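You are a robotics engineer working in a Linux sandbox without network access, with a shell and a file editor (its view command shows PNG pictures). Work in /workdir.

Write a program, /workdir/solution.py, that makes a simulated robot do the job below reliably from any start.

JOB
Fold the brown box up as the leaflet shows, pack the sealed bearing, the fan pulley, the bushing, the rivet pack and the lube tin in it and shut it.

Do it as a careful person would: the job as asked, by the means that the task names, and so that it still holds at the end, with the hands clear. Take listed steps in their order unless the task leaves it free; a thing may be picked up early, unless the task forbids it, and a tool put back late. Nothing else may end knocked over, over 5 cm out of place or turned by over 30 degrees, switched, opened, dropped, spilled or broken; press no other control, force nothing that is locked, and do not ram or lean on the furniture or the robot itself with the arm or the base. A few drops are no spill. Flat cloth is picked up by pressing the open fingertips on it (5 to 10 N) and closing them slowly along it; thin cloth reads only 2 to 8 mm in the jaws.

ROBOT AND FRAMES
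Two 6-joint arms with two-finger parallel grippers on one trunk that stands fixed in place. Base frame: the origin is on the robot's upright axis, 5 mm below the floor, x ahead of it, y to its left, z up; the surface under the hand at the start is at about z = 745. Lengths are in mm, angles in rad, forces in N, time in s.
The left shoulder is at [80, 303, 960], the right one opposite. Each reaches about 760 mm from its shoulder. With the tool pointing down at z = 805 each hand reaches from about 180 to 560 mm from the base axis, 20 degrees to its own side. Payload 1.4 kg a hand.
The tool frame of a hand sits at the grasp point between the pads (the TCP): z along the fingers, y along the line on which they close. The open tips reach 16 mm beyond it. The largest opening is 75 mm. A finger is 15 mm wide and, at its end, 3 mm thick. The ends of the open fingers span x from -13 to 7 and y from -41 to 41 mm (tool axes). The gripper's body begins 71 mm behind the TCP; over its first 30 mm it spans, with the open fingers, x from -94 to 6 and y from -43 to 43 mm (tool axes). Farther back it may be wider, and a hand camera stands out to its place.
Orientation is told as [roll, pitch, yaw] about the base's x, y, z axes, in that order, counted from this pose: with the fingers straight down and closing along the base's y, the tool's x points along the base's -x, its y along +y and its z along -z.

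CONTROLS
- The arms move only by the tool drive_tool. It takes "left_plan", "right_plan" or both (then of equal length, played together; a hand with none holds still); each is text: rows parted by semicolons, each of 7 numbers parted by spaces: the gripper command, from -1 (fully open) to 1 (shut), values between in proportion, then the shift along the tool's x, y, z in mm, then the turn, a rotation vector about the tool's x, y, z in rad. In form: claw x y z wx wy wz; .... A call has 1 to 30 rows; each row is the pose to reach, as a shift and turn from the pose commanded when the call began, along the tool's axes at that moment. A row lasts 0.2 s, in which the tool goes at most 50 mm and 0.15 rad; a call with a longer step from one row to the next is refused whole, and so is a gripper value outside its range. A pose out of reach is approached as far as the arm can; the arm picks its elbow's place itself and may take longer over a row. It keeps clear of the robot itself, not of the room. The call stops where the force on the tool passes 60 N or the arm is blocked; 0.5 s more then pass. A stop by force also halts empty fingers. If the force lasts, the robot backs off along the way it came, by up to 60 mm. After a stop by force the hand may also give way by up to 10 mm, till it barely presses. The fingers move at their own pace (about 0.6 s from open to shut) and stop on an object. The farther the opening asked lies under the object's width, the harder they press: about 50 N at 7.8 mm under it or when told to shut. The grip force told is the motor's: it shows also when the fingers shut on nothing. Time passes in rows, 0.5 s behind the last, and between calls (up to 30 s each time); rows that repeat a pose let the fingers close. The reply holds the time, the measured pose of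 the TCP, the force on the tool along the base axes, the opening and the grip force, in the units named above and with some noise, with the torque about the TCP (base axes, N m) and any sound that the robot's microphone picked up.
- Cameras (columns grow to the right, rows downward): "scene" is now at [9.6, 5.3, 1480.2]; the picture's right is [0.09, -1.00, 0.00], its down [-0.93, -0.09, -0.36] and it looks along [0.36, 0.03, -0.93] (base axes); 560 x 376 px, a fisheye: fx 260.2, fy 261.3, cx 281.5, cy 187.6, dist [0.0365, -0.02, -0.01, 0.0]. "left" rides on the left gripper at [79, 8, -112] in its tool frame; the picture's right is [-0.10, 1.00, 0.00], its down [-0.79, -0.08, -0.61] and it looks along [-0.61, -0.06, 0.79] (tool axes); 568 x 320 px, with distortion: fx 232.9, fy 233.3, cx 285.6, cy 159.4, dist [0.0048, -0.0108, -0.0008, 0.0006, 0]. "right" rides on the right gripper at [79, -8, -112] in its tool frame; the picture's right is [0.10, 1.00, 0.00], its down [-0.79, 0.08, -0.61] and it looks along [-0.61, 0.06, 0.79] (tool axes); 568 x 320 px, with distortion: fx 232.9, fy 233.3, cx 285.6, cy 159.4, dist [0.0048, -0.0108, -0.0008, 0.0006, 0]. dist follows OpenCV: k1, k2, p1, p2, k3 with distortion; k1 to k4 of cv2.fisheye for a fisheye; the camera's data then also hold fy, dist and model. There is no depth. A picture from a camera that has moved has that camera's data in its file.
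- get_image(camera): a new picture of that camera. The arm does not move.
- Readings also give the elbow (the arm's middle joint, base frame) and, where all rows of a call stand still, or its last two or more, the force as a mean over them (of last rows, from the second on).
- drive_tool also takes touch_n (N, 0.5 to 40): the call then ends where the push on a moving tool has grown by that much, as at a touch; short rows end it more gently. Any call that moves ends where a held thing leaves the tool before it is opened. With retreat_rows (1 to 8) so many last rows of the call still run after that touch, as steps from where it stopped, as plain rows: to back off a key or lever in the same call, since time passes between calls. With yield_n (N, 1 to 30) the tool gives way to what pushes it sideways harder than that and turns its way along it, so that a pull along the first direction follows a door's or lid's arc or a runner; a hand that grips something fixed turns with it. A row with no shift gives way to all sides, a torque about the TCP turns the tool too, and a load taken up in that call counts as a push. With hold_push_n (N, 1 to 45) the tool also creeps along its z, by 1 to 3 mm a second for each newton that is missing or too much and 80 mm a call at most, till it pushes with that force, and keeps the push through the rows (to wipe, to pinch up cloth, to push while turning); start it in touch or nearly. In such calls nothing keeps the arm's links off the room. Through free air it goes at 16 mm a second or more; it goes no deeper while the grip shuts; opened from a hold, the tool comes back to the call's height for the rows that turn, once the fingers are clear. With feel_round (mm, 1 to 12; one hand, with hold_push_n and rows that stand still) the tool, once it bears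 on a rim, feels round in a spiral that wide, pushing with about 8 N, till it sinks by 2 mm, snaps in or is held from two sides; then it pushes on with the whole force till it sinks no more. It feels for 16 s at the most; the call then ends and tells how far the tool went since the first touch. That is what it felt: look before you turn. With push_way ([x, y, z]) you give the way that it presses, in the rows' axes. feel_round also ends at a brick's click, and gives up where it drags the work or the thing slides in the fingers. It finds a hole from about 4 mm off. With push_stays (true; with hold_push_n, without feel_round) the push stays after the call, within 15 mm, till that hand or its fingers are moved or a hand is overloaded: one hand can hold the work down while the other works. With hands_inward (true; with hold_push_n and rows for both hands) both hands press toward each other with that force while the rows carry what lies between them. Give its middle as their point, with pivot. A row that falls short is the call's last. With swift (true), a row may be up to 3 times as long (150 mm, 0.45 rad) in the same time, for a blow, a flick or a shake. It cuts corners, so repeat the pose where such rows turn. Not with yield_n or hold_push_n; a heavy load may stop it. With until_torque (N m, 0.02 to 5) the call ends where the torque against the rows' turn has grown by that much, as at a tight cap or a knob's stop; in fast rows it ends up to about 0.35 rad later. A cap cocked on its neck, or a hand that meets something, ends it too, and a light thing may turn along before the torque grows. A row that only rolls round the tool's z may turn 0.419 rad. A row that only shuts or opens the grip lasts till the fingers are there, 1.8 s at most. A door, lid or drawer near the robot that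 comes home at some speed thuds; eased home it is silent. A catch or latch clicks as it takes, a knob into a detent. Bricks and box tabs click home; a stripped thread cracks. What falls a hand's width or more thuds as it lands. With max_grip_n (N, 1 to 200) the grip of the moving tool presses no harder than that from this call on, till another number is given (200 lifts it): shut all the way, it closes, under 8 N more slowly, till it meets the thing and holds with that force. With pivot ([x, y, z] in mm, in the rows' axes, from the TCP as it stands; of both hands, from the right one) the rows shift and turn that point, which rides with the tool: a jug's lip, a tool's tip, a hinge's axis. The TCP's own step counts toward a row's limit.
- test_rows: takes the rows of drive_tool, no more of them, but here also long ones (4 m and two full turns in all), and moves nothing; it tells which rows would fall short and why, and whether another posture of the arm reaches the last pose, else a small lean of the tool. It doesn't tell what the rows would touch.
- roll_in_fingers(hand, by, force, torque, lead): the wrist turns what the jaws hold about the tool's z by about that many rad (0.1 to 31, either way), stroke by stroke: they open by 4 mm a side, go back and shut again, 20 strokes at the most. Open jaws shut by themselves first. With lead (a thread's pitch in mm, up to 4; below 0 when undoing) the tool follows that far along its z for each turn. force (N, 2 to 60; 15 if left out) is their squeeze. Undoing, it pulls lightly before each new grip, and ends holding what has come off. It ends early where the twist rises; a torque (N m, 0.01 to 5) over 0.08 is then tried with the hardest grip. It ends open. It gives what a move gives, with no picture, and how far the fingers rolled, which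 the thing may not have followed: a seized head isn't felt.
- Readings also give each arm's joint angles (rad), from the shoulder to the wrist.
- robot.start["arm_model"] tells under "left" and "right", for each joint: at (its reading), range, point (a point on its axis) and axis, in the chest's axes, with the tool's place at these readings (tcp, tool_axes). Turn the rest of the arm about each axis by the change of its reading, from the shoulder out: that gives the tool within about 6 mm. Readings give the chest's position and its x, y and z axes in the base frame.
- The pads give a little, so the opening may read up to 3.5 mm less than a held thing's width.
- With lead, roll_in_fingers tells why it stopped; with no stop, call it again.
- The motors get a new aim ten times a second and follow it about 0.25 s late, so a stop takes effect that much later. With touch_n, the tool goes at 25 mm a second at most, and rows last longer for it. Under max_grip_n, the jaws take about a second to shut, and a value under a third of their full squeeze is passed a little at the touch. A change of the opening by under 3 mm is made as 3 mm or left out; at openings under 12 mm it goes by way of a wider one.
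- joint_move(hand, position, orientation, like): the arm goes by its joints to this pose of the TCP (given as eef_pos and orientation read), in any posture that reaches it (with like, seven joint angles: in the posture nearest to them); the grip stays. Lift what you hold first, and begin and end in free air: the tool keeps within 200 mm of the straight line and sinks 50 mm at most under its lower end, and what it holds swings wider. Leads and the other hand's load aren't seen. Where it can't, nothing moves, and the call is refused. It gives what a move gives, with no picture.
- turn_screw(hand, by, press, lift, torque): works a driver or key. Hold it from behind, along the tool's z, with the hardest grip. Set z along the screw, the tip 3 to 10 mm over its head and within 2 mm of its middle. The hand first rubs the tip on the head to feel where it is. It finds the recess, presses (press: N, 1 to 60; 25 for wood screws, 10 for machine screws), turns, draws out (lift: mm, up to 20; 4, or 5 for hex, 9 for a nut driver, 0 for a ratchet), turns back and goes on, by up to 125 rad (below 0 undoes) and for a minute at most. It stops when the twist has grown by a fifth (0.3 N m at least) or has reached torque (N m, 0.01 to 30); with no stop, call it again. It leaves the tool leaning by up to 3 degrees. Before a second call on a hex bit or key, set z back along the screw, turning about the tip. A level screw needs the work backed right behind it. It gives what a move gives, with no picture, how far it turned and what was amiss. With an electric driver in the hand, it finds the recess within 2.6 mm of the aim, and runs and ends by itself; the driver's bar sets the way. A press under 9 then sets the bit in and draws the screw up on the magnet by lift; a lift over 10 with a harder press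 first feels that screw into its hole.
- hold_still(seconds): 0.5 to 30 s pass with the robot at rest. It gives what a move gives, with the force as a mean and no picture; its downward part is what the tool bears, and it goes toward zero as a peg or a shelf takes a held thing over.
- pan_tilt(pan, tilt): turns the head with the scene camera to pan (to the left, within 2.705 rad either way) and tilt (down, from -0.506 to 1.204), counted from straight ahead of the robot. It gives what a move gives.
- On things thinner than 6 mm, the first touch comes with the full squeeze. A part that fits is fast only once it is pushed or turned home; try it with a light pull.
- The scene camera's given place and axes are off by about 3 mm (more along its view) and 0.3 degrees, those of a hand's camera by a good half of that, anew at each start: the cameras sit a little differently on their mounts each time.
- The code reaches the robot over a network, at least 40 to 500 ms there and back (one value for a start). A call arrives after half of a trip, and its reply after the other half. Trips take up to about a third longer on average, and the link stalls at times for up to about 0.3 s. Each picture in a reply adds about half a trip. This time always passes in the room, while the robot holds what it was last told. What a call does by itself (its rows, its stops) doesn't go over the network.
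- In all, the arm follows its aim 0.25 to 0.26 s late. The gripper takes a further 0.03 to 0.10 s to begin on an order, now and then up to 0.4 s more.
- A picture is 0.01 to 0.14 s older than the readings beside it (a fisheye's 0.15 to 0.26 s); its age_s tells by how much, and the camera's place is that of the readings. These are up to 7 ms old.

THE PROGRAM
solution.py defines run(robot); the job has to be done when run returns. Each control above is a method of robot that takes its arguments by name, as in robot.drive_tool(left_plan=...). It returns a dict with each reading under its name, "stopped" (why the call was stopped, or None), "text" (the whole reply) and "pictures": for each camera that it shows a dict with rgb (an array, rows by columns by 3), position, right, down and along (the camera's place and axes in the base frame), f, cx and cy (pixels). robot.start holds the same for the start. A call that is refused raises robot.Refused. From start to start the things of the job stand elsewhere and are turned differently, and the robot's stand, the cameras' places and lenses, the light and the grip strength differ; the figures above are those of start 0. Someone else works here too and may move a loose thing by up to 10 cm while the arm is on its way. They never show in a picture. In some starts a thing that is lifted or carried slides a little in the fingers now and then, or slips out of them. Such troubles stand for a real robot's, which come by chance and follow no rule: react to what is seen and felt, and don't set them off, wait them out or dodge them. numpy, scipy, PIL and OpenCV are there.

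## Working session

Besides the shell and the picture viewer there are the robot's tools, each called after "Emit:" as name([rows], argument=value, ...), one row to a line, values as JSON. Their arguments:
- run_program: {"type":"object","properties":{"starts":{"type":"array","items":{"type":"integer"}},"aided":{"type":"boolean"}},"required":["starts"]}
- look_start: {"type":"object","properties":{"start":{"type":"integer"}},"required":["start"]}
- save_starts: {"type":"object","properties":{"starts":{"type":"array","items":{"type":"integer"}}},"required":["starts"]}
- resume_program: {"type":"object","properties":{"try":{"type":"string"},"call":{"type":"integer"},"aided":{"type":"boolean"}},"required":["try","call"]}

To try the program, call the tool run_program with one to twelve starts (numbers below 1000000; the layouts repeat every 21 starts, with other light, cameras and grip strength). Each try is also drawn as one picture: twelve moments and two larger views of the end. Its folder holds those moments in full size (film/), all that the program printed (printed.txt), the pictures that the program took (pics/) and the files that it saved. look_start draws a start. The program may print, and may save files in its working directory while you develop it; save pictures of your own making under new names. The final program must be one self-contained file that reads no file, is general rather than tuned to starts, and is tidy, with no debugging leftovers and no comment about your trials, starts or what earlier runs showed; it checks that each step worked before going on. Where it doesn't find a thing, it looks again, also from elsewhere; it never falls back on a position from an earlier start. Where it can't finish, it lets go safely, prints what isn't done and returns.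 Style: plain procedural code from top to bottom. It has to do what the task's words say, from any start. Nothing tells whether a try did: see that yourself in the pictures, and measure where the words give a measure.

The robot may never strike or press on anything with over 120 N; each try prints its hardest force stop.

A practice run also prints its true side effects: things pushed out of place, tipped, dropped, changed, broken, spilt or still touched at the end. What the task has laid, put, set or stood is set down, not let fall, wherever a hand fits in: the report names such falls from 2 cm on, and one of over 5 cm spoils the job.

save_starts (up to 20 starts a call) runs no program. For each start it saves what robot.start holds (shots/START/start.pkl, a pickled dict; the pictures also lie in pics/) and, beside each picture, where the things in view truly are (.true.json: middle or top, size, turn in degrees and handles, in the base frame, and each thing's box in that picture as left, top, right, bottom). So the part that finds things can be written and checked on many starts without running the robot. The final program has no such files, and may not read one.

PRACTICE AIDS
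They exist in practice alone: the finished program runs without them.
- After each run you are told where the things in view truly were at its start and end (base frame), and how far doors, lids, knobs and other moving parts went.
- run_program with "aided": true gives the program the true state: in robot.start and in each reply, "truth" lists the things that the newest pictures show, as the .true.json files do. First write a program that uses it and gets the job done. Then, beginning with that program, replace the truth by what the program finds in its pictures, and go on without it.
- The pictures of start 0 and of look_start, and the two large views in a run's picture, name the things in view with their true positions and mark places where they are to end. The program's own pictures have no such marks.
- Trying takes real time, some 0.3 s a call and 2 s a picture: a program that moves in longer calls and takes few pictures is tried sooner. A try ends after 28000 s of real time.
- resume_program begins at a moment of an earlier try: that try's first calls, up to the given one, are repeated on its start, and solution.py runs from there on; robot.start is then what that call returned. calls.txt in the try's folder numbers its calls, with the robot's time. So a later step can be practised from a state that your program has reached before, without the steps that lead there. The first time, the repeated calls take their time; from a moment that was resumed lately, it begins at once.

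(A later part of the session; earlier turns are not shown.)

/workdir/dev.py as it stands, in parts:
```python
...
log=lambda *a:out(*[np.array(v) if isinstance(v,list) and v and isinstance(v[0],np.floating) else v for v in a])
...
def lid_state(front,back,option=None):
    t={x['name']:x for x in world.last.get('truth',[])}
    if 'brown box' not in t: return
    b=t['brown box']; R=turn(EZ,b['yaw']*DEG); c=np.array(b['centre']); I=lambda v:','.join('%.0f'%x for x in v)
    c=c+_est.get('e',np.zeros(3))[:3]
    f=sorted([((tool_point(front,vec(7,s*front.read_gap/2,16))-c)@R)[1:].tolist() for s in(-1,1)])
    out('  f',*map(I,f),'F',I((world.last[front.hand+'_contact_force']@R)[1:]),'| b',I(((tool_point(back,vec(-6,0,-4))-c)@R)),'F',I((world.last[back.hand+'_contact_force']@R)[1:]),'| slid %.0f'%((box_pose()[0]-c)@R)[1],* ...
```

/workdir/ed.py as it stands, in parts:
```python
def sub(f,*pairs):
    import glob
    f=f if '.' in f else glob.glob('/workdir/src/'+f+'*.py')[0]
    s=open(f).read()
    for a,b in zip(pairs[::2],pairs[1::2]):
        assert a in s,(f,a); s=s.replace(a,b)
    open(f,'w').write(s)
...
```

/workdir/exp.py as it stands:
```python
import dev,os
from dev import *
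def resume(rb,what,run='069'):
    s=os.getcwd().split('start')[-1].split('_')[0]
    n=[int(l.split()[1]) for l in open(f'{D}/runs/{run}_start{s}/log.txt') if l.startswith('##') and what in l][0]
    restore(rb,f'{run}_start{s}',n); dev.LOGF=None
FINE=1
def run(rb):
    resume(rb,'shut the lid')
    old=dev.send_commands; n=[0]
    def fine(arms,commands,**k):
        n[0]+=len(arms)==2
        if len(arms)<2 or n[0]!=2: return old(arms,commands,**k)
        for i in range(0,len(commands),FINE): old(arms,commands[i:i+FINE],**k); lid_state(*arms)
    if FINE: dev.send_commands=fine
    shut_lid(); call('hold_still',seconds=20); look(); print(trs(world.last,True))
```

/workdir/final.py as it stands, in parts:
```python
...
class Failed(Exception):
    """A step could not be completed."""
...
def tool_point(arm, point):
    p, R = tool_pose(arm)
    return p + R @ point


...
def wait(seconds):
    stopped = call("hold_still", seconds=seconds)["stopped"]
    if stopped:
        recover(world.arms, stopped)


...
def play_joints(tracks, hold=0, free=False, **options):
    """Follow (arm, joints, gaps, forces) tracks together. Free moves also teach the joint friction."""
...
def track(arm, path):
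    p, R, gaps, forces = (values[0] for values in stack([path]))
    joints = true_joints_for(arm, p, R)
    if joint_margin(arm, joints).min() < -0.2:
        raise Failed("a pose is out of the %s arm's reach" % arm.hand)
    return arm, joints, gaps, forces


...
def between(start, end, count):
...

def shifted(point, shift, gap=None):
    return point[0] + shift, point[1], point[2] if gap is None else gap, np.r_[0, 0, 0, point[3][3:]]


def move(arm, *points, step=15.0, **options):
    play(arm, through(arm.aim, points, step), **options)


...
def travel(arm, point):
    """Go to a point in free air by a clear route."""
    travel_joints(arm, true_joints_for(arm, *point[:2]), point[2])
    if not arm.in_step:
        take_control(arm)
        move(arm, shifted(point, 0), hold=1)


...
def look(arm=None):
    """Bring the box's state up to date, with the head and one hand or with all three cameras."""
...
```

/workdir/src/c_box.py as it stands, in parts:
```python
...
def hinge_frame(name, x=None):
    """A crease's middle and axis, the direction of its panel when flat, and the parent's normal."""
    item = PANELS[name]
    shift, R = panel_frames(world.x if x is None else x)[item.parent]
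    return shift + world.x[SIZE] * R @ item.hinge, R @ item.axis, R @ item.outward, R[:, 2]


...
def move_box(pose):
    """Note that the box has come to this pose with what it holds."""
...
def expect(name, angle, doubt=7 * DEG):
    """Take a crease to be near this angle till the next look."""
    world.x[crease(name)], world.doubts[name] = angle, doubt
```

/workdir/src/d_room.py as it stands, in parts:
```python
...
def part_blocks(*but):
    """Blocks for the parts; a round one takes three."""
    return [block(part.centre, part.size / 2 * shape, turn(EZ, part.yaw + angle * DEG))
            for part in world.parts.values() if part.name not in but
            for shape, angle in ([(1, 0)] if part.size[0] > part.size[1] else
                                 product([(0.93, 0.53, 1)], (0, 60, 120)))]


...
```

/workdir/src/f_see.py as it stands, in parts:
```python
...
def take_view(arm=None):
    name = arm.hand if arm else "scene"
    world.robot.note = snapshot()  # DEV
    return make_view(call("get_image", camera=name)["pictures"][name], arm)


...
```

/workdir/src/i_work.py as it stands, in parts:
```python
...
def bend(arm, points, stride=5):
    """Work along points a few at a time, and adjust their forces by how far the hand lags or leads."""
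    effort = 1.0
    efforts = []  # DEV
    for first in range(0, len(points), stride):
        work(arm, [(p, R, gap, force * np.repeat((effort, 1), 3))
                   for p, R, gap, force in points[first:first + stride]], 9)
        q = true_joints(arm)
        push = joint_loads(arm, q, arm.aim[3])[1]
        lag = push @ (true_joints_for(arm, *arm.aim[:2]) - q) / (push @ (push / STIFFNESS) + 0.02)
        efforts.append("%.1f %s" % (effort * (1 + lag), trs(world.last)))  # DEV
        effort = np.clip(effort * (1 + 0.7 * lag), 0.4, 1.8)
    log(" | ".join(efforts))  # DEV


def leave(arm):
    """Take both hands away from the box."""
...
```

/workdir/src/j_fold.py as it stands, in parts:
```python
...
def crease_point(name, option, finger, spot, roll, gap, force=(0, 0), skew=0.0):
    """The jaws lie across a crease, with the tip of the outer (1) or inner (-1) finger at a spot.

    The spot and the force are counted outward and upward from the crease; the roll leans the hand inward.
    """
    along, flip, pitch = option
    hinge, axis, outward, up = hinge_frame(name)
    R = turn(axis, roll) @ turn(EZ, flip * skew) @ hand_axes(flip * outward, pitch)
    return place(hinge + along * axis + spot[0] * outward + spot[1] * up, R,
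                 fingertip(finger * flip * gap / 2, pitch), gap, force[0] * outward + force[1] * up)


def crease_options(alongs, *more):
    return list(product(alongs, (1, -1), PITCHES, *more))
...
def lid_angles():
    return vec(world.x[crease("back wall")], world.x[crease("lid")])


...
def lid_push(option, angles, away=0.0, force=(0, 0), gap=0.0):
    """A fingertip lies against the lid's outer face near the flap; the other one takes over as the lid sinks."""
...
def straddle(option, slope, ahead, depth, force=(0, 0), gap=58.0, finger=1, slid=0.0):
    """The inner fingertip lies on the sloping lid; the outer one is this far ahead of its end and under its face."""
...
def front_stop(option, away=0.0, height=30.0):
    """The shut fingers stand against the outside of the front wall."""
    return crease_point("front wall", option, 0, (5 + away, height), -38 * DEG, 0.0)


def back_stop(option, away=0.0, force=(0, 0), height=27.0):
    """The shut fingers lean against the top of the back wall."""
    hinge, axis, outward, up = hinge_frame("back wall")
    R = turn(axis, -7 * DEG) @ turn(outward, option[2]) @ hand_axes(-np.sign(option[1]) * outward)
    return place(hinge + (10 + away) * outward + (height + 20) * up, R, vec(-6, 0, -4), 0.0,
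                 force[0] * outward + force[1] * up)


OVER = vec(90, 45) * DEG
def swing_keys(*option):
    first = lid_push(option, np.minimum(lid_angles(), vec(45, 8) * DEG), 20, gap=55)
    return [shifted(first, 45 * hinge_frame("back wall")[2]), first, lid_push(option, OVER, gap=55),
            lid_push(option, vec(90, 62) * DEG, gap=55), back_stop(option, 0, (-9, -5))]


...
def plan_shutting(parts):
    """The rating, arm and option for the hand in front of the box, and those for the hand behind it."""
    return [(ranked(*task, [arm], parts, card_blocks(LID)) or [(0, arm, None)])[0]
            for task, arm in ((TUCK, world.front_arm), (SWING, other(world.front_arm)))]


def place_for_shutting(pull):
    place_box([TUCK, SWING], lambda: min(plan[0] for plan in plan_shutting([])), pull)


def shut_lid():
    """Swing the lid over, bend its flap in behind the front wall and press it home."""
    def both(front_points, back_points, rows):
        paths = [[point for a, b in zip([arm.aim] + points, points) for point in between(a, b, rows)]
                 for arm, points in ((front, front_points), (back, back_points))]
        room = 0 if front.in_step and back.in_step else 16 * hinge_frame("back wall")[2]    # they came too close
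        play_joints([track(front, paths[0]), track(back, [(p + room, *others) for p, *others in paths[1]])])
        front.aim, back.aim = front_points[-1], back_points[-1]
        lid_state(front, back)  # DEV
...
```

Emit:
resume_program(try="069_start47", call=734, aided=true)

```text
start 47: the program ran to its end; ended at 2018 s after 40 calls; force stops 0; side effects: none; picture: runs/087_start47/film.png
truly, at the start (base frame, mm): brown box middle [488.0, -5.0, 742.0], turned 25.0 degrees; sealed bearing middle [440.0, -351.0, 749.0], turned 67.0 degrees; brown box inside top [488.0, -3.0, 744.0], turned 25.0 degrees; bushing middle [417.0, -261.0, 749.0], turned 170.0 degrees; rivet pack middle [348.0, 424.0, 752.0], turned -70.0 degrees; lube tin middle [521.0, 423.0, 750.0], turned -58.0 degrees; brown box left side middle [375.0, -58.0, 742.0], turned to 0.0 degrees (shut 90.0, open 0.0); brown box left front ear middle [424.0, -164.0, 742.0], turned to -0.0 degrees (shut 90.0, open 0.0); brown box left back ear middle [326.0, 47.0, 742.0], turned to 0.0 degrees (shut 90.0, open 0.0); brown box lid flap middle [348.0, 297.0, 742.0], turned to 0.0 degrees (shut 90.0, open 0.0); brown box front wall middle [537.0, -109.0, 742.0], turned to -0.0 degrees (shut 90.0, open 0.0); brown box wall top middle [549.0, -134.0, 742.0], turned to -0.0 degrees (shut 90.0, open 0.0); brown box inner wall middle [560.0, -159.0, 742.0], turned to 0.0 degrees (shut 90.0, open 0.0); brown box back wall middle [439.0, 100.0, 742.0], turned to -0.0 degrees (shut 90.0, open 0.0); brown box left lid wing middle [286.0, 154.0, 742.0], turned to 0.0 degrees (shut 90.0, open 0.0); brown box right lid wing middle [496.0, 252.0, 742.0], turned to 0.0 degrees (shut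 90.0, open 0.0)
truly, at the end (base frame, mm): brown box middle [417.0, -156.0, 742.0], turned -20.0 degrees; sealed bearing middle [447.0, -209.0, 752.0], turned 39.0 degrees; brown box inside top [418.0, -154.0, 744.0], turned -20.0 degrees; fan pulley middle [471.0, -135.0, 755.0], turned 31.0 degrees; bushing middle [419.0, -152.0, 752.0], turned -16.0 degrees; rivet pack middle [356.0, -164.0, 755.0], turned 137.0 degrees; lube tin middle [394.0, -99.0, 753.0], turned -26.0 degrees; brown box wall top middle [387.0, -239.0, 791.0], turned to 80.8 degrees (shut 90.0, open 0.0); brown box front wall middle [386.0, -242.0, 766.0], turned to 89.5 degrees (shut 90.0, open 0.0); brown box inner wall middle [388.0, -235.0, 768.0], turned to 98.2 degrees (shut 90.0, open 0.0); brown box left side middle [322.0, -121.0, 766.0], turned to 90.2 degrees (shut 90.0, open 0.0); brown box left lid wing middle [365.0, -16.0, 868.0], turned to 91.8 degrees (shut 90.0, open 0.0); brown box left back ear middle [377.0, -47.0, 766.0], turned to 90.3 degrees (shut 90.0, open 0.0); brown box lid flap middle [458.0, -43.0, 954.0], turned to 82.2 degrees (shut 90.0, open 0.0); brown box right side middle [513.0, -191.0, 766.0], turned to 88.7 degrees (shut 90.0, open 0.0); brown box lid middle [462.0, -32.0, 863.0], turned to 39.1 degrees (shut 90.0, open 0.0)
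truly, parts that move: brown box left side turns from 90 (shut) to 0 (open) degrees: 0 at the start, 0 to 90.2 on the way, 90.2 at the end; brown box left front ear turns from 90 (shut) to 0 (open) degrees: -0 at the start, -0 to -0 on the way, -0 at the end; brown box left back ear turns from 90 (shut) to 0 (open) degrees: 0 at the start, 0 to 92.3 on the way, 90.3 at the end; brown box lid flap turns from 90 (shut) to 0 (open) degrees: 0 at the start, 0 to 142.3 on the way, 82.2 at the end; brown box front wall turns from 90 (shut) to 0 (open) degrees: -0 at the start, -0 to 89.5 on the way, 89.5 at the end; brown box wall top turns from 90 (shut) to 0 (open) degrees: -0 at the start, -0 to 80.8 on the way, 80.8 at the end; brown box inner wall turns from 90 (shut) to 0 (open) degrees: 0 at the start, 0 to 98.2 on the way, 98.2 at the end; brown box back wall turns from 90 (shut) to 0 (open) degrees: -0 at the start, -0 to 90.6 on the way, 46.2 at the end
plan shut [0. -1. 0.3] [0. -1. -0.4]
L739 0.89 Ls89 Rs89 Lfe90 Rfe90 Lbe94 Rbe91 F90 T82 I98 B35 Lid15(8) Fl53(56) Lw92 Rw90(95) @426,-103,-23 err-3,-5,0,-1
L743 0.88 B85(91) Lid68(63)
 on tip -4,-113,98 F 2,2,1 B=91 F=90 Fl=56 Lbe=92 Lid=71 Ls=90 Lw=92 Rw=95 T=81 box=(429,-98,742,-22,0)
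L748 0.96 Rbe91 Lid75(70)
f -110,98 -53,102 F 3,-0 | b -2,105,48 F 6,2 | slid 1 B91 Fl56 Lid70
f -101,99 -43,102 F -3,0 | b -3,104,48 F 3,2 | slid 6 B91 Fl56 Lid68
f -90,98 -32,103 F -3,0 | b -4,104,48 F 4,3 | slid 11 B91 Fl56 Lid67
f -89,96 -31,100 F -3,2 | b -4,104,48 F 5,3 | slid 11 B91 Fl58 Lid67
f -87,93 -29,97 F -5,1 | b -4,104,48 F 5,5 | slid 11 B91 Fl62 Lid68
f -83,91 -25,96 F -4,1 | b -3,104,48 F 5,4 | slid 11 B91 Fl68 Lid69
f -81,86 -23,92 F -2,2 | b -4,104,48 F 6,4 | slid 11 B91 Fl73 Lid71
f -78,84 -20,92 F -3,3 | b -4,104,48 F 6,5 | slid 11 B91 Fl83 Lid71
f -75,80 -17,89 F -4,4 | b -5,104,48 F 10,8 | slid 11 B91 Fl95 Lid72
f -67,77 -9,88 F -6,4 | b -3,104,48 F 11,3 | slid 17 B91 Fl115 Lid72
f -57,74 0,87 F -7,6 | b -3,104,48 F 12,7 | slid 19 B91 Fl127 Lid68
f -57,74 0,87 F -7,6 | b -3,104,48 F 12,7 | slid 19 B91 Fl127 Lid68
f -28,60 32,83 F -5,6 | b -4,104,47 F 11,8 | slid 32 B90 Fl142 Lid62
f -22,75 52,84 F -4,22 | b -6,113,38 F 2,2 | slid 32 B81 Fl140 Lid61
f -34,110 40,107 F 1,-0 | b -11,139,38 F -0,-1 | slid 59 B89 Fl124 Lid46
L770 0.94 B36(46) Lid49(39) Fl52(82) @417,-160,-20
F=90 Fl=82 I=98 Lbe=90 Lid=39 Ls=90 Lw=92 Rs=89 T=81 box=(417,-156,742,-20,0)
```

```bash
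cd /workdir
cat ed.py; cat > /tmp/e.py <<'EOF'
from ed import *
s=open('src/j_fold.py').read()
a=s.index('def shut_lid():')
s=s[:a]+'''def tuck_flap(front, grasp, back, option):
    """Bend the flap against the hand behind the box, lower it behind the front wall and press the lid home.

    The box slides easily and the creases differ, so the hand behind tells where the box is, and the forces
    are adjusted step by step by how far the hand in front lags.
    """
    outward, force, slid = hinge_frame("back wall")[2], vec(0, 2), 0.0

    def both(front_point, back_point, rows):
        room = 0 if front.in_step and back.in_step else 10 * outward        # they came too close
        play_joints([track(front, between(front.aim, front_point, rows)),
                     track(back, [(p + room, *others) for p, *others in between(back.aim, back_point, rows)])])
        front.aim, back.aim = front_point, back_point
        log(" force", force); lid_state(front, back)  # DEV

    def step(slope, ahead, depth, rows=2):
        nonlocal force, slid
        both(straddle(grasp, slope, ahead, depth, -force, slid=slid), back_stop(option, -6, (-2 - force[0], -4)), rows)
        slid = lag(back, back_stop(option, -2)) @ outward
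        wanted = [straddle(grasp, slope, ahead, depth, finger=finger, slid=slid) for finger in (1, -1)]
        lags = vec(lag(front, wanted[0]) @ outward, -lag(front, wanted[1])[2])
        force = np.clip(force + 0.33 * np.clip(lags, -8, 8), (0, 1), (18, 14))
        return lags

    step(21, 32, 25, 5)
    force[0] = 0
    for ahead in (16, 6, -2):
        step(21, ahead, 28)
    for ahead in (-7, -10, -13):
        for _ in range(5):
            if step(20, ahead, 28)[0] < 2.5:
                break
        if any(step(slope, ahead, 27)[1] < 3 and slope < 10 for slope in (16, 12, 9, 9, 9, 9)):
            break
    both(straddle(grasp, 6, -2, 16, (-0.8 * force[0], -10), 62, slid=slid), back.aim, 3)
    for press in (14, 19, 24):
        slid = lag(back, back_stop(option, -2)) @ outward + 8
        both(straddle(grasp, 0, 12, -8, (0, -press), 75, -1, slid), back_stop(option, -slid, (-6, -5)), 5)
        if lag(front, front.aim)[2] > -4:
            break
    wait(8)
    slid = lag(back, back_stop(option)) @ outward
    both(front.aim, back_stop(option, -slid, (-2, -4)), 3)
    both(shifted(front.aim, 0), back.aim, 5)
    both(shifted(front.aim, 50 * EZ), back.aim, 5)
    move_box(world.x[POSE] - (lag(back, back_stop(option)) @ outward) * outward)


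def shut_lid():
    """Swing the lid over, take it over with the other hand and tuck its flap in."""
    place_for_shutting(0.3)
    (_, front, grasp), (_, back, option) = plan_shutting(part_blocks())
    if not (grasp and option):
        raise Failed("the arms have no room to shut the lid")
    log("plan shut", np.round(grasp, 1), np.round(option, 1))  # DEV
    start = np.minimum(lid_angles(), vec(45, 8) * DEG)
    travel(front, front_stop(grasp, 30, 70))
    move(front, front_stop(grasp), max_grip_n=40)
    travel(back, swing_keys(*option)[0])
    look(back)
    move(back, swing_keys(*option)[1], step=10, free=True)
    move(back, *[lid_push(option, now, gap=55) for now in np.linspace(start, OVER, 8)[1:]],
         lid_push(option, vec(90, 62) * DEG, 0, (0, -2), 55), step=14)
    expect("back wall", 90 * DEG, DEG)
    expect("lid", 62 * DEG)
    look(back)
    move(front, front_stop(grasp, 30), front_stop(grasp, 35, 150), straddle(grasp, 42, 32, 30), step=20)
    move(front, straddle(grasp, 21, 32, 24, (0, -1), finger=-1), step=8)
    move(back, shifted(back.aim, 25 * EZ + 20 * hinge_frame("back wall")[2]), back_stop(option, 40, height=80),
         back_stop(option, 25), step=15)
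    take_view(back)  # DEV
    tuck_flap(front, grasp, back, option)
    move(back, back_stop(option), back_stop(option, 40), back_stop(option, 50, height=80), step=6)
    for name in LID[:2]:
        expect(name, np.pi / 2)
    expect("flap", 85 * DEG)
    leave(back)
'''
open('src/j_fold.py','w').write(s)
sub('e_move','''def shifted(point''','''def lag(arm, point):
    """How far the tool's working spot is from where a path point has it."""
    return point[0] + point[1] @ point[3][3:] - tool_point(arm, point[3][3:])


def shifted(point''')
sub('i_work','''        lag = push @ (true''','''        behind = push @ (true''','(effort * (1 + lag), trs','(effort * (1 + behind), trs','(1 + 0.7 * lag)','(1 + 0.7 * behind)')
EOF
PYTHONPATH=. python /tmp/e.py; sed -i 's/^FINE=1/FINE=0/' exp.py; grep -n "\blag\b" src/*.py | grep -v j_fold; grep -n "def move_box" -A14 src/*.py; sed -i "s/    out('  f',\*map(I,f)/    out('  ',option,'f',*map(I,f)/" dev.py; sed -i 's/log(" force", force); lid_state(front, back)/lid_state(front, back, force)/' src/j_fold.py
```

```text
def sub(f,*pairs):
    import glob
    f=f if '.' in f else glob.glob('/workdir/src/'+f+'*.py')[0]
    s=open(f).read()
    for a,b in zip(pairs[::2],pairs[1::2]):
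        assert a in s,(f,a); s=s.replace(a,b)
    open(f,'w').write(s)
def cut(f,a,b,new):
    """replace from a up to (not including) b"""
    import glob
    f=f if '.' in f else glob.glob('/workdir/src/'+f+'*.py')[0]
    s=open(f).read(); i=s.index(a); j=s.index(b,i+1) if b else len(s)
    open(f,'w').write(s[:i]+new+s[j:])
src/e_move.py:155:def lag(arm, point):
src/c_box.py:96:def move_box(pose):
src/c_box.py-97-    """Note that the box has come to this pose with what it holds."""
src/c_box.py-98-    origin, change = box_pose()[0].copy(), pose - world.x[POSE]
src/c_box.py-99-    for part in (world.parts[name] for name in world.packed):
src/c_box.py-100-        part.centre = origin + change * [1, 1, 0] + turn(EZ, change[2]) @ (part.centre - origin)
src/c_box.py-101-        part.yaw += change[2]
src/c_box.py-102-    world.x[POSE] = pose
src/c_box.py-103-
src/c_box.py-104-
src/c_box.py-105-def angle_of(*names):
src/c_box.py-106-    return sum(world.x[crease(name)] for name in names)
src/c_box.py-107-
src/c_box.py-108-
src/c_box.py-109-def expect(name, angle, doubt=7 * DEG):
src/c_box.py-110-    """Take a crease to be near this angle till the next look."""
```

Emit:
resume_program(try="069_start47", call=734, aided=true)

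```text
start 47: the program ran to its end; ended at 2014 s after 38 calls; force stops 0; side effects: none; picture: runs/088_start47/film.png
truly, at the start (base frame, mm): brown box middle [488.0, -5.0, 742.0], turned 25.0 degrees; sealed bearing middle [440.0, -351.0, 749.0], turned 67.0 degrees; brown box inside top [488.0, -3.0, 744.0], turned 25.0 degrees; bushing middle [417.0, -261.0, 749.0], turned 170.0 degrees; rivet pack middle [348.0, 424.0, 752.0], turned -70.0 degrees; lube tin middle [521.0, 423.0, 750.0], turned -58.0 degrees; brown box left side middle [375.0, -58.0, 742.0], turned to 0.0 degrees (shut 90.0, open 0.0); brown box left front ear middle [424.0, -164.0, 742.0], turned to -0.0 degrees (shut 90.0, open 0.0); brown box left back ear middle [326.0, 47.0, 742.0], turned to 0.0 degrees (shut 90.0, open 0.0); brown box lid flap middle [348.0, 297.0, 742.0], turned to 0.0 degrees (shut 90.0, open 0.0); brown box front wall middle [537.0, -109.0, 742.0], turned to -0.0 degrees (shut 90.0, open 0.0); brown box wall top middle [549.0, -134.0, 742.0], turned to -0.0 degrees (shut 90.0, open 0.0); brown box inner wall middle [560.0, -159.0, 742.0], turned to 0.0 degrees (shut 90.0, open 0.0); brown box back wall middle [439.0, 100.0, 742.0], turned to -0.0 degrees (shut 90.0, open 0.0); brown box left lid wing middle [286.0, 154.0, 742.0], turned to 0.0 degrees (shut 90.0, open 0.0); brown box right lid wing middle [496.0, 252.0, 742.0], turned to 0.0 degrees (shut 90.0, open 0.0)
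truly, at the end (base frame, mm): brown box wall top middle [397.0, -203.0, 791.0], turned to 80.9 degrees (shut 90.0, open 0.0); brown box front wall middle [396.0, -206.0, 766.0], turned to 89.5 degrees (shut 90.0, open 0.0); brown box inner wall middle [398.0, -199.0, 768.0], turned to 98.1 degrees (shut 90.0, open 0.0); brown box left side middle [327.0, -88.0, 766.0], turned to 90.2 degrees (shut 90.0, open 0.0); brown box left lid wing middle [334.0, -85.0, 768.0], turned to 91.7 degrees (shut 90.0, open 0.0); brown box lid middle [426.0, -112.0, 787.0], turned to 94.6 degrees (shut 90.0, open 0.0); brown box left back ear middle [380.0, -12.0, 766.0], turned to 90.6 degrees (shut 90.0, open 0.0); brown box right side middle [521.0, -149.0, 766.0], turned to 89.6 degrees (shut 90.0, open 0.0); brown box back wall middle [452.0, -30.0, 766.0], turned to 87.6 degrees (shut 90.0, open 0.0)
truly, parts that move: brown box left side turns from 90 (shut) to 0 (open) degrees: 0 at the start, 0 to 90.2 on the way, 90.2 at the end; brown box left front ear turns from 90 (shut) to 0 (open) degrees: -0 at the start, -0 to -0 on the way, -0 at the end; brown box left back ear turns from 90 (shut) to 0 (open) degrees: 0 at the start, 0 to 93.8 on the way, 90.6 at the end; brown box lid flap turns from 90 (shut) to 0 (open) degrees: 0 at the start, 0 to 115.4 on the way, 85.2 at the end; brown box front wall turns from 90 (shut) to 0 (open) degrees: -0 at the start, -0 to 89.5 on the way, 89.5 at the end; brown box wall top turns from 90 (shut) to 0 (open) degrees: -0 at the start, -0 to 80.9 on the way, 80.9 at the end; brown box inner wall turns from 90 (shut) to 0 (open) degrees: 0 at the start, 0 to 98.2 on the way, 98.1 at the end; brown box back wall turns from 90 (shut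) to 0 (open) degrees: -0 at the start, -0 to 90.6 on the way, 87.6 at the end
plan shut [0. -1. 0.3] [0. -1. -0.4]
L739 0.89 Ls89 Rs89 Lfe90 Rfe90 Lbe94 Rbe91 F90 T82 I98 B34 Lid15(8) Fl53(56) Lw92 Rw90(95) @427,-103,-23 err-2,-5,0,-1
L743 0.87 Lbe94 B90 Lid64 err-1,-1,0,0
 [0. 2.] f -110,96 -53,100 F 2,-1 | b -10,103,39 F 4,3 | slid 0 B91 Fl56 Lid70
 [0. 1.] f -94,92 -37,99 F -2,2 | b -11,102,39 F 5,3 | slid 1 B91 Fl58 Lid68
 [1.1 1. ] f -87,87 -30,93 F -4,0 | b -10,102,40 F 5,-0 | slid 1 B91 Fl72 Lid70
 [2.9 1. ] f -79,85 -21,91 F -7,2 | b -11,101,39 F 6,-1 | slid 2 B91 Fl94 Lid69
 [4.1 1. ] f -70,81 -12,89 F -5,3 | b -10,101,40 F 8,-1 | slid 10 B91 Fl115 Lid69
 [3. 1.2] f -73,71 -16,84 F -1,0 | b -9,100,40 F 3,-1 | slid 10 B91 Fl111 Lid72
 [2.3 2. ] f -75,59 -19,76 F 1,0 | b -10,100,40 F 1,-1 | slid 9 B91 Fl110 Lid76
 [1.8 2.9] f -75,50 -20,69 F -1,3 | b -9,100,40 F 1,-1 | slid 9 B91 Fl109 Lid79
 [1.4 3.3] f -78,44 -17,54 F -3,2 | b -9,102,40 F 3,-0 | slid 9 B88 Fl98 Lid89
 [1.4 3.3] f -79,50 -5,44 F 0,8 | b -9,101,40 F 7,3 | slid 21 B91 Fl89 Lid92
 [1.4 3.3] f -81,51 -7,44 F 2,6 | b -9,101,37 F 4,3 | slid 21 B91 Fl89 Lid92
 [1.4 3.3] f -89,55 -15,47 F 1,-2 | b -6,102,39 F 3,-1 | slid 21 B91 Fl89 Lid92
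 [1.4 3.3] f -84,107 -10,99 F -1,-2 | b -6,102,39 F 1,-0 | slid 21 B90 Fl88 Lid92
L768 0.93 Lid91(95) Fl54(85) @426,-116,-18 err2,2,0,0
B=88 F=90 I=98 Lbe=91 Lid=95 Ls=90 Lw=92 Rs=90 T=81
```

```bash
cd /workdir && cat > /tmp/e.py <<'EOF'
from ed import *
sub('j_fold',"""        both(straddle(grasp, slope, ahead, depth, -force, slid=slid), back_stop(option, -6, (-2 - force[0], -4)), rows)
""","""        both(straddle(grasp, slope, ahead, depth, -force, slid=slid), back_stop(option, -6, force[0] + 2), rows)
""","back_stop(option, -slid, (-6, -5))","back_stop(option, -slid, 6)","back_stop(option, -slid, (-2, -4))","back_stop(option, -slid, 2)",
"back_stop(option, 0, (-9, -5))","back_stop(option, 0, 10)",
"def back_stop(option, away=0.0, force=(0, 0), height=27.0):","def back_stop(option, away=0.0, push=0.0, height=26.0):",
"""                 force[0] * outward + force[1] * up)


OVER""","""                 -push * (outward + 0.35 * up))


OVER""")
EOF
PYTHONPATH=. python /tmp/e.py; cat src/g_look.py; sed -n 105,120p src/c_box.py
```

```text
# ---------------------------------------------------------------- looking

def hand_axes(closing, pitch=0.0, down=-EZ):
    """Tool axes with the jaws along a direction and the body leaning toward the camera's side."""
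    z = blend(down, -cross(closing, down), pitch)
    return np.stack([cross(closing, z), closing + 0 * z, z], -1)


def everything_but(arm, *parts):
    return fixed_blocks() + card_blocks() + part_blocks(*parts) + [table_block()] + arm_blocks(other(arm))


def viewpoints(arm, targets, low, high, room):
    """Postures in free air near some points, with the share of these that the hand camera sees."""
    random = np.random.default_rng(1)
    count = 1500
    p = random.choice(targets, count) + random.uniform([-90, -90, low], [90, 90, high], (count, 3))
    R = rot(random.uniform(-0.6, 0.6, (count, 3)) * [1, 1, 0]) \
        @ hand_axes(blend(EY, -EX, random.uniform(-2.2, 2.2, count)), np.full(count, 0.25))
    q = true_joints_for(arm, p, R)
    good = np.nonzero(joint_margin(arm, q) > 0.15)[0]
    good = good[clearance(arm, q[good], 75.0, everything_but(arm)) > room]
    local = ((targets - p[good, None]) @ R[good] - arm.camera[0]) @ arm.camera[1]
    seen = (sample(arm.blind, lens(arm.optics, local), 1) == 0) & (local[..., 2] > 0.5 * norm(local))
    return q[good], seen.mean(1)


def calibrate(arm, count=8):
    """Find an arm's errors from views of the flat blank in postures as unlike as can be."""
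    rim = (np.abs(EDGE_POINTS[:, 0]) > 130) | (np.abs(EDGE_POINTS[:, 1] - 80) > 270)
    targets = card_points(world.x, EDGE_POINTS[rim][::4], EDGE_PANEL[rim][::4])
    views, visited = [], []
    while len(views) < count:
        if len(visited) > 2 * count:
            raise Failed("the %s camera does not show the blank" % arm.hand)
        q, seen = viewpoints(arm, targets, 50, 170, 35 if len(views) > 1 else 75)
        if not len(q):
            break
        novelty = np.min([norm((q - before) * [2, 2, 1.5, 1, 1, 0.6]) for before in visited] or [1], 0)
        visited.append(q[np.argmax(novelty * np.minimum(seen, 0.4 if len(views) > 1 else 1))])
        travel_joints(arm, visited[-1], 75.0)
        view = take_view(arm)
        if fit_view(view):
            views.append(view)
    rest(arm)
    return views


def calibrate_arms():
    before = world.spread.copy()
    scene = take_view()
    fit_view(scene)
    taken = [calibrate(arm) for arm in world.arms]
    world.spread = before
    fit_view(scene)
    for views in filter(None, taken):
        fit_fingertips(views)
        log("cal", [round(fit_view(view), 2) for view in views])  # DEV


# ---------------------------------------------------------------- following the box

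def slab_points():
    """Points round both faces of each panel: place, step to the next point, panel number."""
    found = []
    for item, face in product(PANELS.values(), (-1.2, 1.2)):
        for a, b in zip(item.outline, np.roll(item.outline, -1, 0)):
            count = int(norm(b - a) / 16) + 1
            found += [np.r_[a + k / count * (b - a) + face * EZ, (b - a) / count, item.index] for k in range(count)]
    found = np.array(found)
    return found[:, :3], found[:, 3:6], found[:, 6].astype(int)


SLAB_POINTS, SLAB_STEPS, SLAB_PANEL = slab_points()


def add_evidence(view):
    """Give a view its votes for and against card, and its brightness gradient."""
    usable = view.hidden + covered(view, part_blocks()) == 0
    votes, light = card_votes(view.warmth), cv2.GaussianBlur(np.log(view.colour.sum(-1) + 40), (0, 0), 0.7)
    view.zoom, view.pose = 1 if view.arm else 2, camera_pose(view, world.x)
    view.votes = cv2.resize(np.where(view.over_table, votes, np.minimum(votes, 0)) * usable, None,
                            fx=view.zoom, fy=view.zoom)
    view.gradient = np.dstack(np.gradient(light)[::-1]) * usable[..., None]
    return view


def silhouette(view, points):
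    """The pixels of a view's votes that the card covers."""
    local = (points - view.pose[0]) @ view.pose[1]
    ahead = local[:, 2] > 0.1 * norm(local)
    pixels = np.int32(16 * (view.zoom * (lens(view.picture, local[ahead]) + 0.5) - 0.5))
    mask = np.zeros(view.votes.shape, np.uint8)
    for corners in filter(len, np.split(pixels, np.nonzero(np.diff(SLAB_PANEL[ahead]))[0] + 1)):
        cv2.fillConvexPoly(mask, cv2.convexHull(corners), 1, shift=4)
    return mask


def support(views, states, names=()):
    """How well the views bear out each state, by the card's silhouette and by these panels' free edges."""
    points, scores = card_points(states, SLAB_POINTS, SLAB_PANEL), np.zeros(len(states))
    for view, k in product(views, range(len(states))):
        mask = silhouette(view, points[k])
        scores[k] += cv2.mean(view.votes, mask)[0] * cv2.countNonZero(mask)
    for item in (PANELS[name] for name in names):
        free = (SLAB_PANEL == item.index) & ((SLAB_POINTS + SLAB_STEPS / 2 - item.hinge) @ item.outward > 1)
        ends = card_points(states, (SLAB_POINTS + SLAB_STEPS)[free], SLAB_PANEL[free])
        for view in views:
            a, b = project(view, points[:, free], view.pose), project(view, ends, view.pose)
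            slope = dot(sample(view.gradient, np.linspace(a, b, 5)[1:]), unit(b - a)[..., ::-1] * [1, -1])
            strength = np.minimum(np.abs(slope) / 0.08, 1).mean(0) - 0.15 * (slope != 0).mean(0)
            scores += 2 * dot(strength, np.minimum(norm(b - a), 30))
    return scores


def fit_box(views):
    """Find the box's place and its doubtful angles; returns how well its outline then fits."""
    doubts, expected = world.doubts, world.x.copy()
    creases, spreads = [crease(name) for name in doubts], vec(*doubts.values())
    steps = np.eye(len(world.x))[POSE + creases] \
        * np.r_[1, 1, 0.4 * DEG, np.full(len(creases), DEG)][:, None]

    def improve(changes):
        states = world.x + np.vstack([0 * world.x, changes])
        surprise = np.log1p(((states - expected)[:, creases] / spreads) ** 2).sum(1)
        best = np.argmax(support(views, states, doubts) - 50 * surprise - 3 * norm((states - expected)[:, BOX]))
        world.x = states[best]
        return best > 0

    def descend(moves, sizes):
        for size in sizes:
            while improve(size * np.vstack([moves, -moves])):
                pass

    descend(steps[:3], (12, 4, 1.5))
    for step, index, spread in zip(steps[3:], creases, spreads):
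        changes = np.arange(-12 * spread, 12 * spread, 2.5 * DEG)
        improve(np.outer(changes[np.abs(world.x[index] + changes - 55 * DEG) < 65 * DEG] / DEG, step))
    descend(np.vstack([steps, np.diff(steps[3:], axis=0)]), (4, 1.5, 0.6))
    found, world.x[POSE] = world.x[POSE], expected[POSE]
    move_box(found)
    world.doubts, agreeing, count = {}, 0, 1
    for view in views:
        mask = silhouette(view, card_points(world.x, SLAB_POINTS, SLAB_PANEL))
        votes = (view.votes * (2.0 * mask - 1))[cv2.morphologyEx(mask, cv2.MORPH_GRADIENT, np.ones((13, 13))) > 0]
        agreeing, count = agreeing + votes.sum(), count + np.abs(votes).sum()
    return agreeing / count


def doubt_all():
    fixed = FRONT + FRONT_EARS + WALLS[:2] if world.locked else []
    world.doubts = {name: 7 * DEG for name in list(PANELS)[1:] if name not in fixed}


def look(arm=None):
    """Bring the box's state up to date, with the head and one hand or with all three cameras."""
    views = [add_evidence(take_view(camera)) for camera in [None] + ([arm] if arm else world.arms)]
    for name in ("front wall", "back wall"):
        if 5 * DEG < angle_of(name) < 75 * DEG:
            world.doubts.setdefault(name, 4 * DEG)          # these go on sinking under their load
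    quality = fit_box(views)
    if quality < 0.7:
        log("POOR %.2f" % quality)  # DEV
        doubt_all()
        quality = fit_box(views)
    compare(quality)  # DEV
    if quality < 0.5:
        raise Failed("the box does not look as it should")
    return views


def loose_parts():
    return [name for name in PARTS if name not in world.packed]


def search_parts():
    """Look for the missing parts with the head, then with the hands where it does not see the table."""
    spots = level_grid(vec(450, 0, table_height()), vec(360, 800), 40).reshape(-1, 3)
    spots = unseen = spots[off_table(spots) < 1]
    for arm in [None] + 4 * world.arms:
        if len(world.parts) == len(PARTS):
            return
        if arm:
            unseen = unseen if len(unseen) > 20 else spots
            near = unseen[norm(unseen - arm.shoulder) < np.minimum(norm(unseen - other(arm).shoulder) + 50, 780)]
            q, seen = viewpoints(arm, near, 130, 260, 40) if len(near) else ([], [])
            if len(q):
                travel_joints(arm, q[seen.argmax()], 75.0)
        view = take_view(arm)
        scan_table(view, [name for name in PARTS if name not in world.parts])
        origin, R = camera_pose(view, world.x)
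        unseen = unseen[(sample(view.hidden, project(view, unseen), 1) > 0) | (unit(unseen - origin) @ R[:, 2] < 0.5)]
        if arm:
            rest(arm)
    if len(world.parts) < len(PARTS):
        raise Failed("not found: " + ", ".join(name for name in PARTS if name not in world.parts))


def survey():
    """Find the blank, the table, the leaflet, the arms' errors and the parts."""
    for arm in world.arms:
        take_control(arm)
    for arm in world.arms:
        rest(arm)
    for pan in (-0.1, 0.5, -0.7):
        call("pan_tilt", pan=pan, tilt=1.08)
        views = []
        for arm in world.arms:
            travel_joints(arm, REST_JOINTS + [0.9, 0, 0, 0, 0, 0])
            views.append(take_view())
            rest(arm)
        if find_blank(*room_map(views)):
            break
    else:
        raise Failed("not found: the flat box")
    find_furniture(*room_map(views))
    lid_side = np.sign(np.cos(world.x[POSE][2]))
    world.front_arm = world.arms[int(lid_side > 0)]
    world.work_pose = vec(435, -120 * lid_side, (90 - 93 * lid_side) * DEG)
    calibrate_arms()
    find_furniture(*room_map(views))
    search_parts()


def angle_of(*names):
    return sum(world.x[crease(name)] for name in names)


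def expect(name, angle, doubt=7 * DEG):
    """Take a crease to be near this angle till the next look."""
    world.x[crease(name)], world.doubts[name] = angle, doubt
```

```bash
cd /workdir && cat relook.py; grep -n "L40[0-9]\|L41[0-9]\|L39[0-9]" runs/069_start44/log.txt | cut -c1-120;  grep -n "L4[5-7][0-9]" runs/069_start46/log.txt | cut -c1-120; grep -n "^def " src/f_see.py | tr '\n' ' '
```

```text
"""relook.py RUN:CALL ...: redo the look that ended at this call, and draw it"""
import dev,sys,rec
from dev import *
class B: n=0
ims=[]
for a in sys.argv[1:]:
    run,n=a.split(':'); n=int(n); L={x[3]['n']:x for x in rec.load(glob.glob('runs/'+run+'*')[0])[1:]}
    k=n
    while L[k][1]['camera']!='scene': k-=1
    undump(L[k][3]['world']); world.robot=B; V=[]; FRESH.clear()
    for i in range(k,n+1):
        c=L[i][1]['camera']; note_truth(L[i][2]); V.append(add_evidence(make_view(L[i][2]['pictures'][c],{a.hand:a for a in world.arms}.get(c))))
    x0=world.x.copy(); dev._est.clear(); print(a,x0[POSE],end=''); compare(fit_box(V))
    for v in V[:2]:
        im=cv2.resize(v.picture['rgb'][...,::-1],None,fx=v.zoom,fy=v.zoom); vo=np.uint8(np.dstack([128+100*v.votes]*3))
        for x,c in((x0,(255,255,0)),(world.x,(0,0,255))):
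            cs,_=cv2.findContours(silhouette(v,card_points(x,SLAB_POINTS,SLAB_PANEL)),cv2.RETR_LIST,cv2.CHAIN_APPROX_NONE); cv2.drawContours(im,cs,-1,c,1); cv2.drawContours(vo,cs,-1,c,1)
        for i in(im,vo): ims.append(cv2.resize(i[::-1,::-1] if v.arm else i[200:520,280:848],(426,240),interpolation=cv2.INTER_AREA))
sheet(ims,4)
106:L393 0.84 T0(11) I29(0) @410,-120,-2
109:L402 0.73 @408,-131,-2 err4,-15,1,0
114:L414 0.71 Rfe92(83) Rbe59(91) F48(35) Rw4 @407,-143,-2 err4,-27,1,0
127:L454 0.88 I24(1) @474,100,188
128:L458 0.89 err7,3,2,0
131:L463 0.72 @473,111,187 err2,16,2,0
136:L475 0.64 Lfe120 Lbe41(90) F45(0) I28(3) @471,131,187 err-1,34,2,0
11:def camera_axes(picture): 15:def make_view(picture, arm=None): 42:def card_votes(warmth): 47:def covered(view, blocks): 68:def take_view(arm=None): 74:def lens(picture, local): 89:def camera_pose(view, x, error=np.zeros(6)): 100:def project(view, points, pose=None): 105:def sample(image, pixels, outside=0.0): 115:def edge_points(): 133:def card_points(x, points, panels): 139:def first_panel(origin, points, x): 153:def visible_edges(view, x, pose): 173:def find_edges(view, edges, reach): 189:def fit_view(view): 222:def find_fingertips(views): 240:def fit_fingertips(views): 251:def correct(slope, surprise, noise): 258:def begin(robot): 
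```

```bash
cd /workdir && export OMP_NUM_THREADS=1; python relook.py 069_start44:402 069_start44:414 069_start46:463 069_start46:475; sed -n 15,72p src/f_see.py
```

```text
069_start44:402 [ 410.6 -116.5   -0. ]L0 0.73 Ls78 Rs74(78) Lfe81 Rfe84 Lbe93(90) Rbe91 T0(11) I29(0) @408,-131,-2 err4,-15,1,0
069_start44:414 [ 407.5 -131.    -0. ]L0 0.68 Ls78 Rs74(78) Lfe81 Rfe84 Lbe93(90) Rbe91 F48(35) T0(13) I28(3) @408,-143,-2 err5,-27,1,0
069_start46:463 [476.9  98.3   3.3]L0 0.72 Ls79 Rs79 Lfe82 Rfe81 Lbe92 Rbe89(92) I24(1) @473,111,187 err2,16,2,0
069_start46:475 [472.9 111.2   3.3]L0 0.58 Ls79 Rs79 Lfe82 Rfe81 Lbe92 Rbe89(92) F45(0) I27(3) @471,131,187 err-1,34,2,0
def make_view(picture, arm=None):
    """A picture with what is needed to read it: the camera's joints, and where the robot is in the way."""
    colour = cv2.GaussianBlur(picture["rgb"].astype(np.float32), (0, 0), 0.6) + 4
    view = SimpleNamespace(
        picture=picture, arm=arm, colour=colour, position=np.array(picture["position"]),
        axes=camera_axes(picture), gripper=np.zeros(colour.shape[:2], np.float32),
        warmth=(colour[..., 0] - colour[..., 2]) / (colour[..., 0] + colour[..., 2]))
    if arm:
        R = view.axes @ arm.camera[1].T
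        view.q = solve_joints(arm, view.position - R @ arm.camera[0], R)
        view.torque = joint_loads(arm, view.q)[0] + STIFFNESS * (arm.command - view.q)
        view.gap = arm.read_gap
        finger = FINGER_CORNERS + EY * view.gap / 2
        for corners in (finger, finger * [1, -1, 1], BODY_CORNERS):
            pixels = lens(picture, (corners - arm.camera[0]) @ arm.camera[1])
            cv2.fillConvexPoly(view.gripper, cv2.convexHull(np.int32(pixels)), 1)
        view.gripper = cv2.dilate(view.gripper, np.ones((11, 11)))
    arms = [ball for item in world.arms if item is not arm for ball in arm_blocks(item, margin=7)]
    view.hidden = np.maximum(view.gripper, covered(view, arms + [PLINTH]))
    view.over_table = (covered(view, [world.table]) > view.hidden) & (covered(view, world.leaflet) == 0)
    bare, camera = view.warmth[view.over_table & (covered(view, card_blocks()) == 0)], arm or world
    if len(bare) > 3000:
        camera.table_warmth = np.median(bare[bare < np.percentile(bare, 10) + 0.08])
    view.warmth -= camera.table_warmth
    return view


def card_votes(warmth):
    """1 for the card's colour and -1 for the table's, from how much warmer than the table it is."""
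    return np.clip((warmth - 0.15) / 0.08, -1, 1)


def covered(view, blocks):
    """The pixels whose rays meet any of these blocks."""
    picture, (height, width) = view.picture, view.warmth.shape
    pixels = np.stack(np.meshgrid(np.arange(1.5, width, 4), np.arange(1.5, height, 4)), -1)
    flat = (pixels - [picture["cx"], picture["cy"]]) / [picture["f"], picture["fy"]]
    angles = np.linspace(0, 1.4, 50)
    angle = np.interp(norm(flat), (lens(picture, blend(EZ, EX, angles))[:, 0] - picture["cx"]) / picture["f"], angles)
    origin, R = camera_pose(view, world.x)
    rays = blend(R[:, 2], unit(flat) @ R[:, :2].T, angle)
    met = np.zeros(angle.shape, bool)
    for item in blocks:
        offset, axes = item[:3] - origin, item[7:].reshape(3, 3)
        if item[3:6].any():
            local = rays @ axes + 1e-9
            middle, half = offset @ axes / local, (item[3:6] + item[6]) / np.abs(local)
            met |= np.maximum((middle - half).max(-1), 0) < (middle + half).min(-1)
        else:
            met |= rays @ offset > np.sqrt(max(offset @ offset - item[6] ** 2, 0))
    return np.float32(cv2.resize(np.float32(met), (width, height)) > 0.5)


def take_view(arm=None):
    name = arm.hand if arm else "scene"
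    world.robot.note = snapshot()  # DEV
    return make_view(call("get_image", camera=name)["pictures"][name], arm)
```

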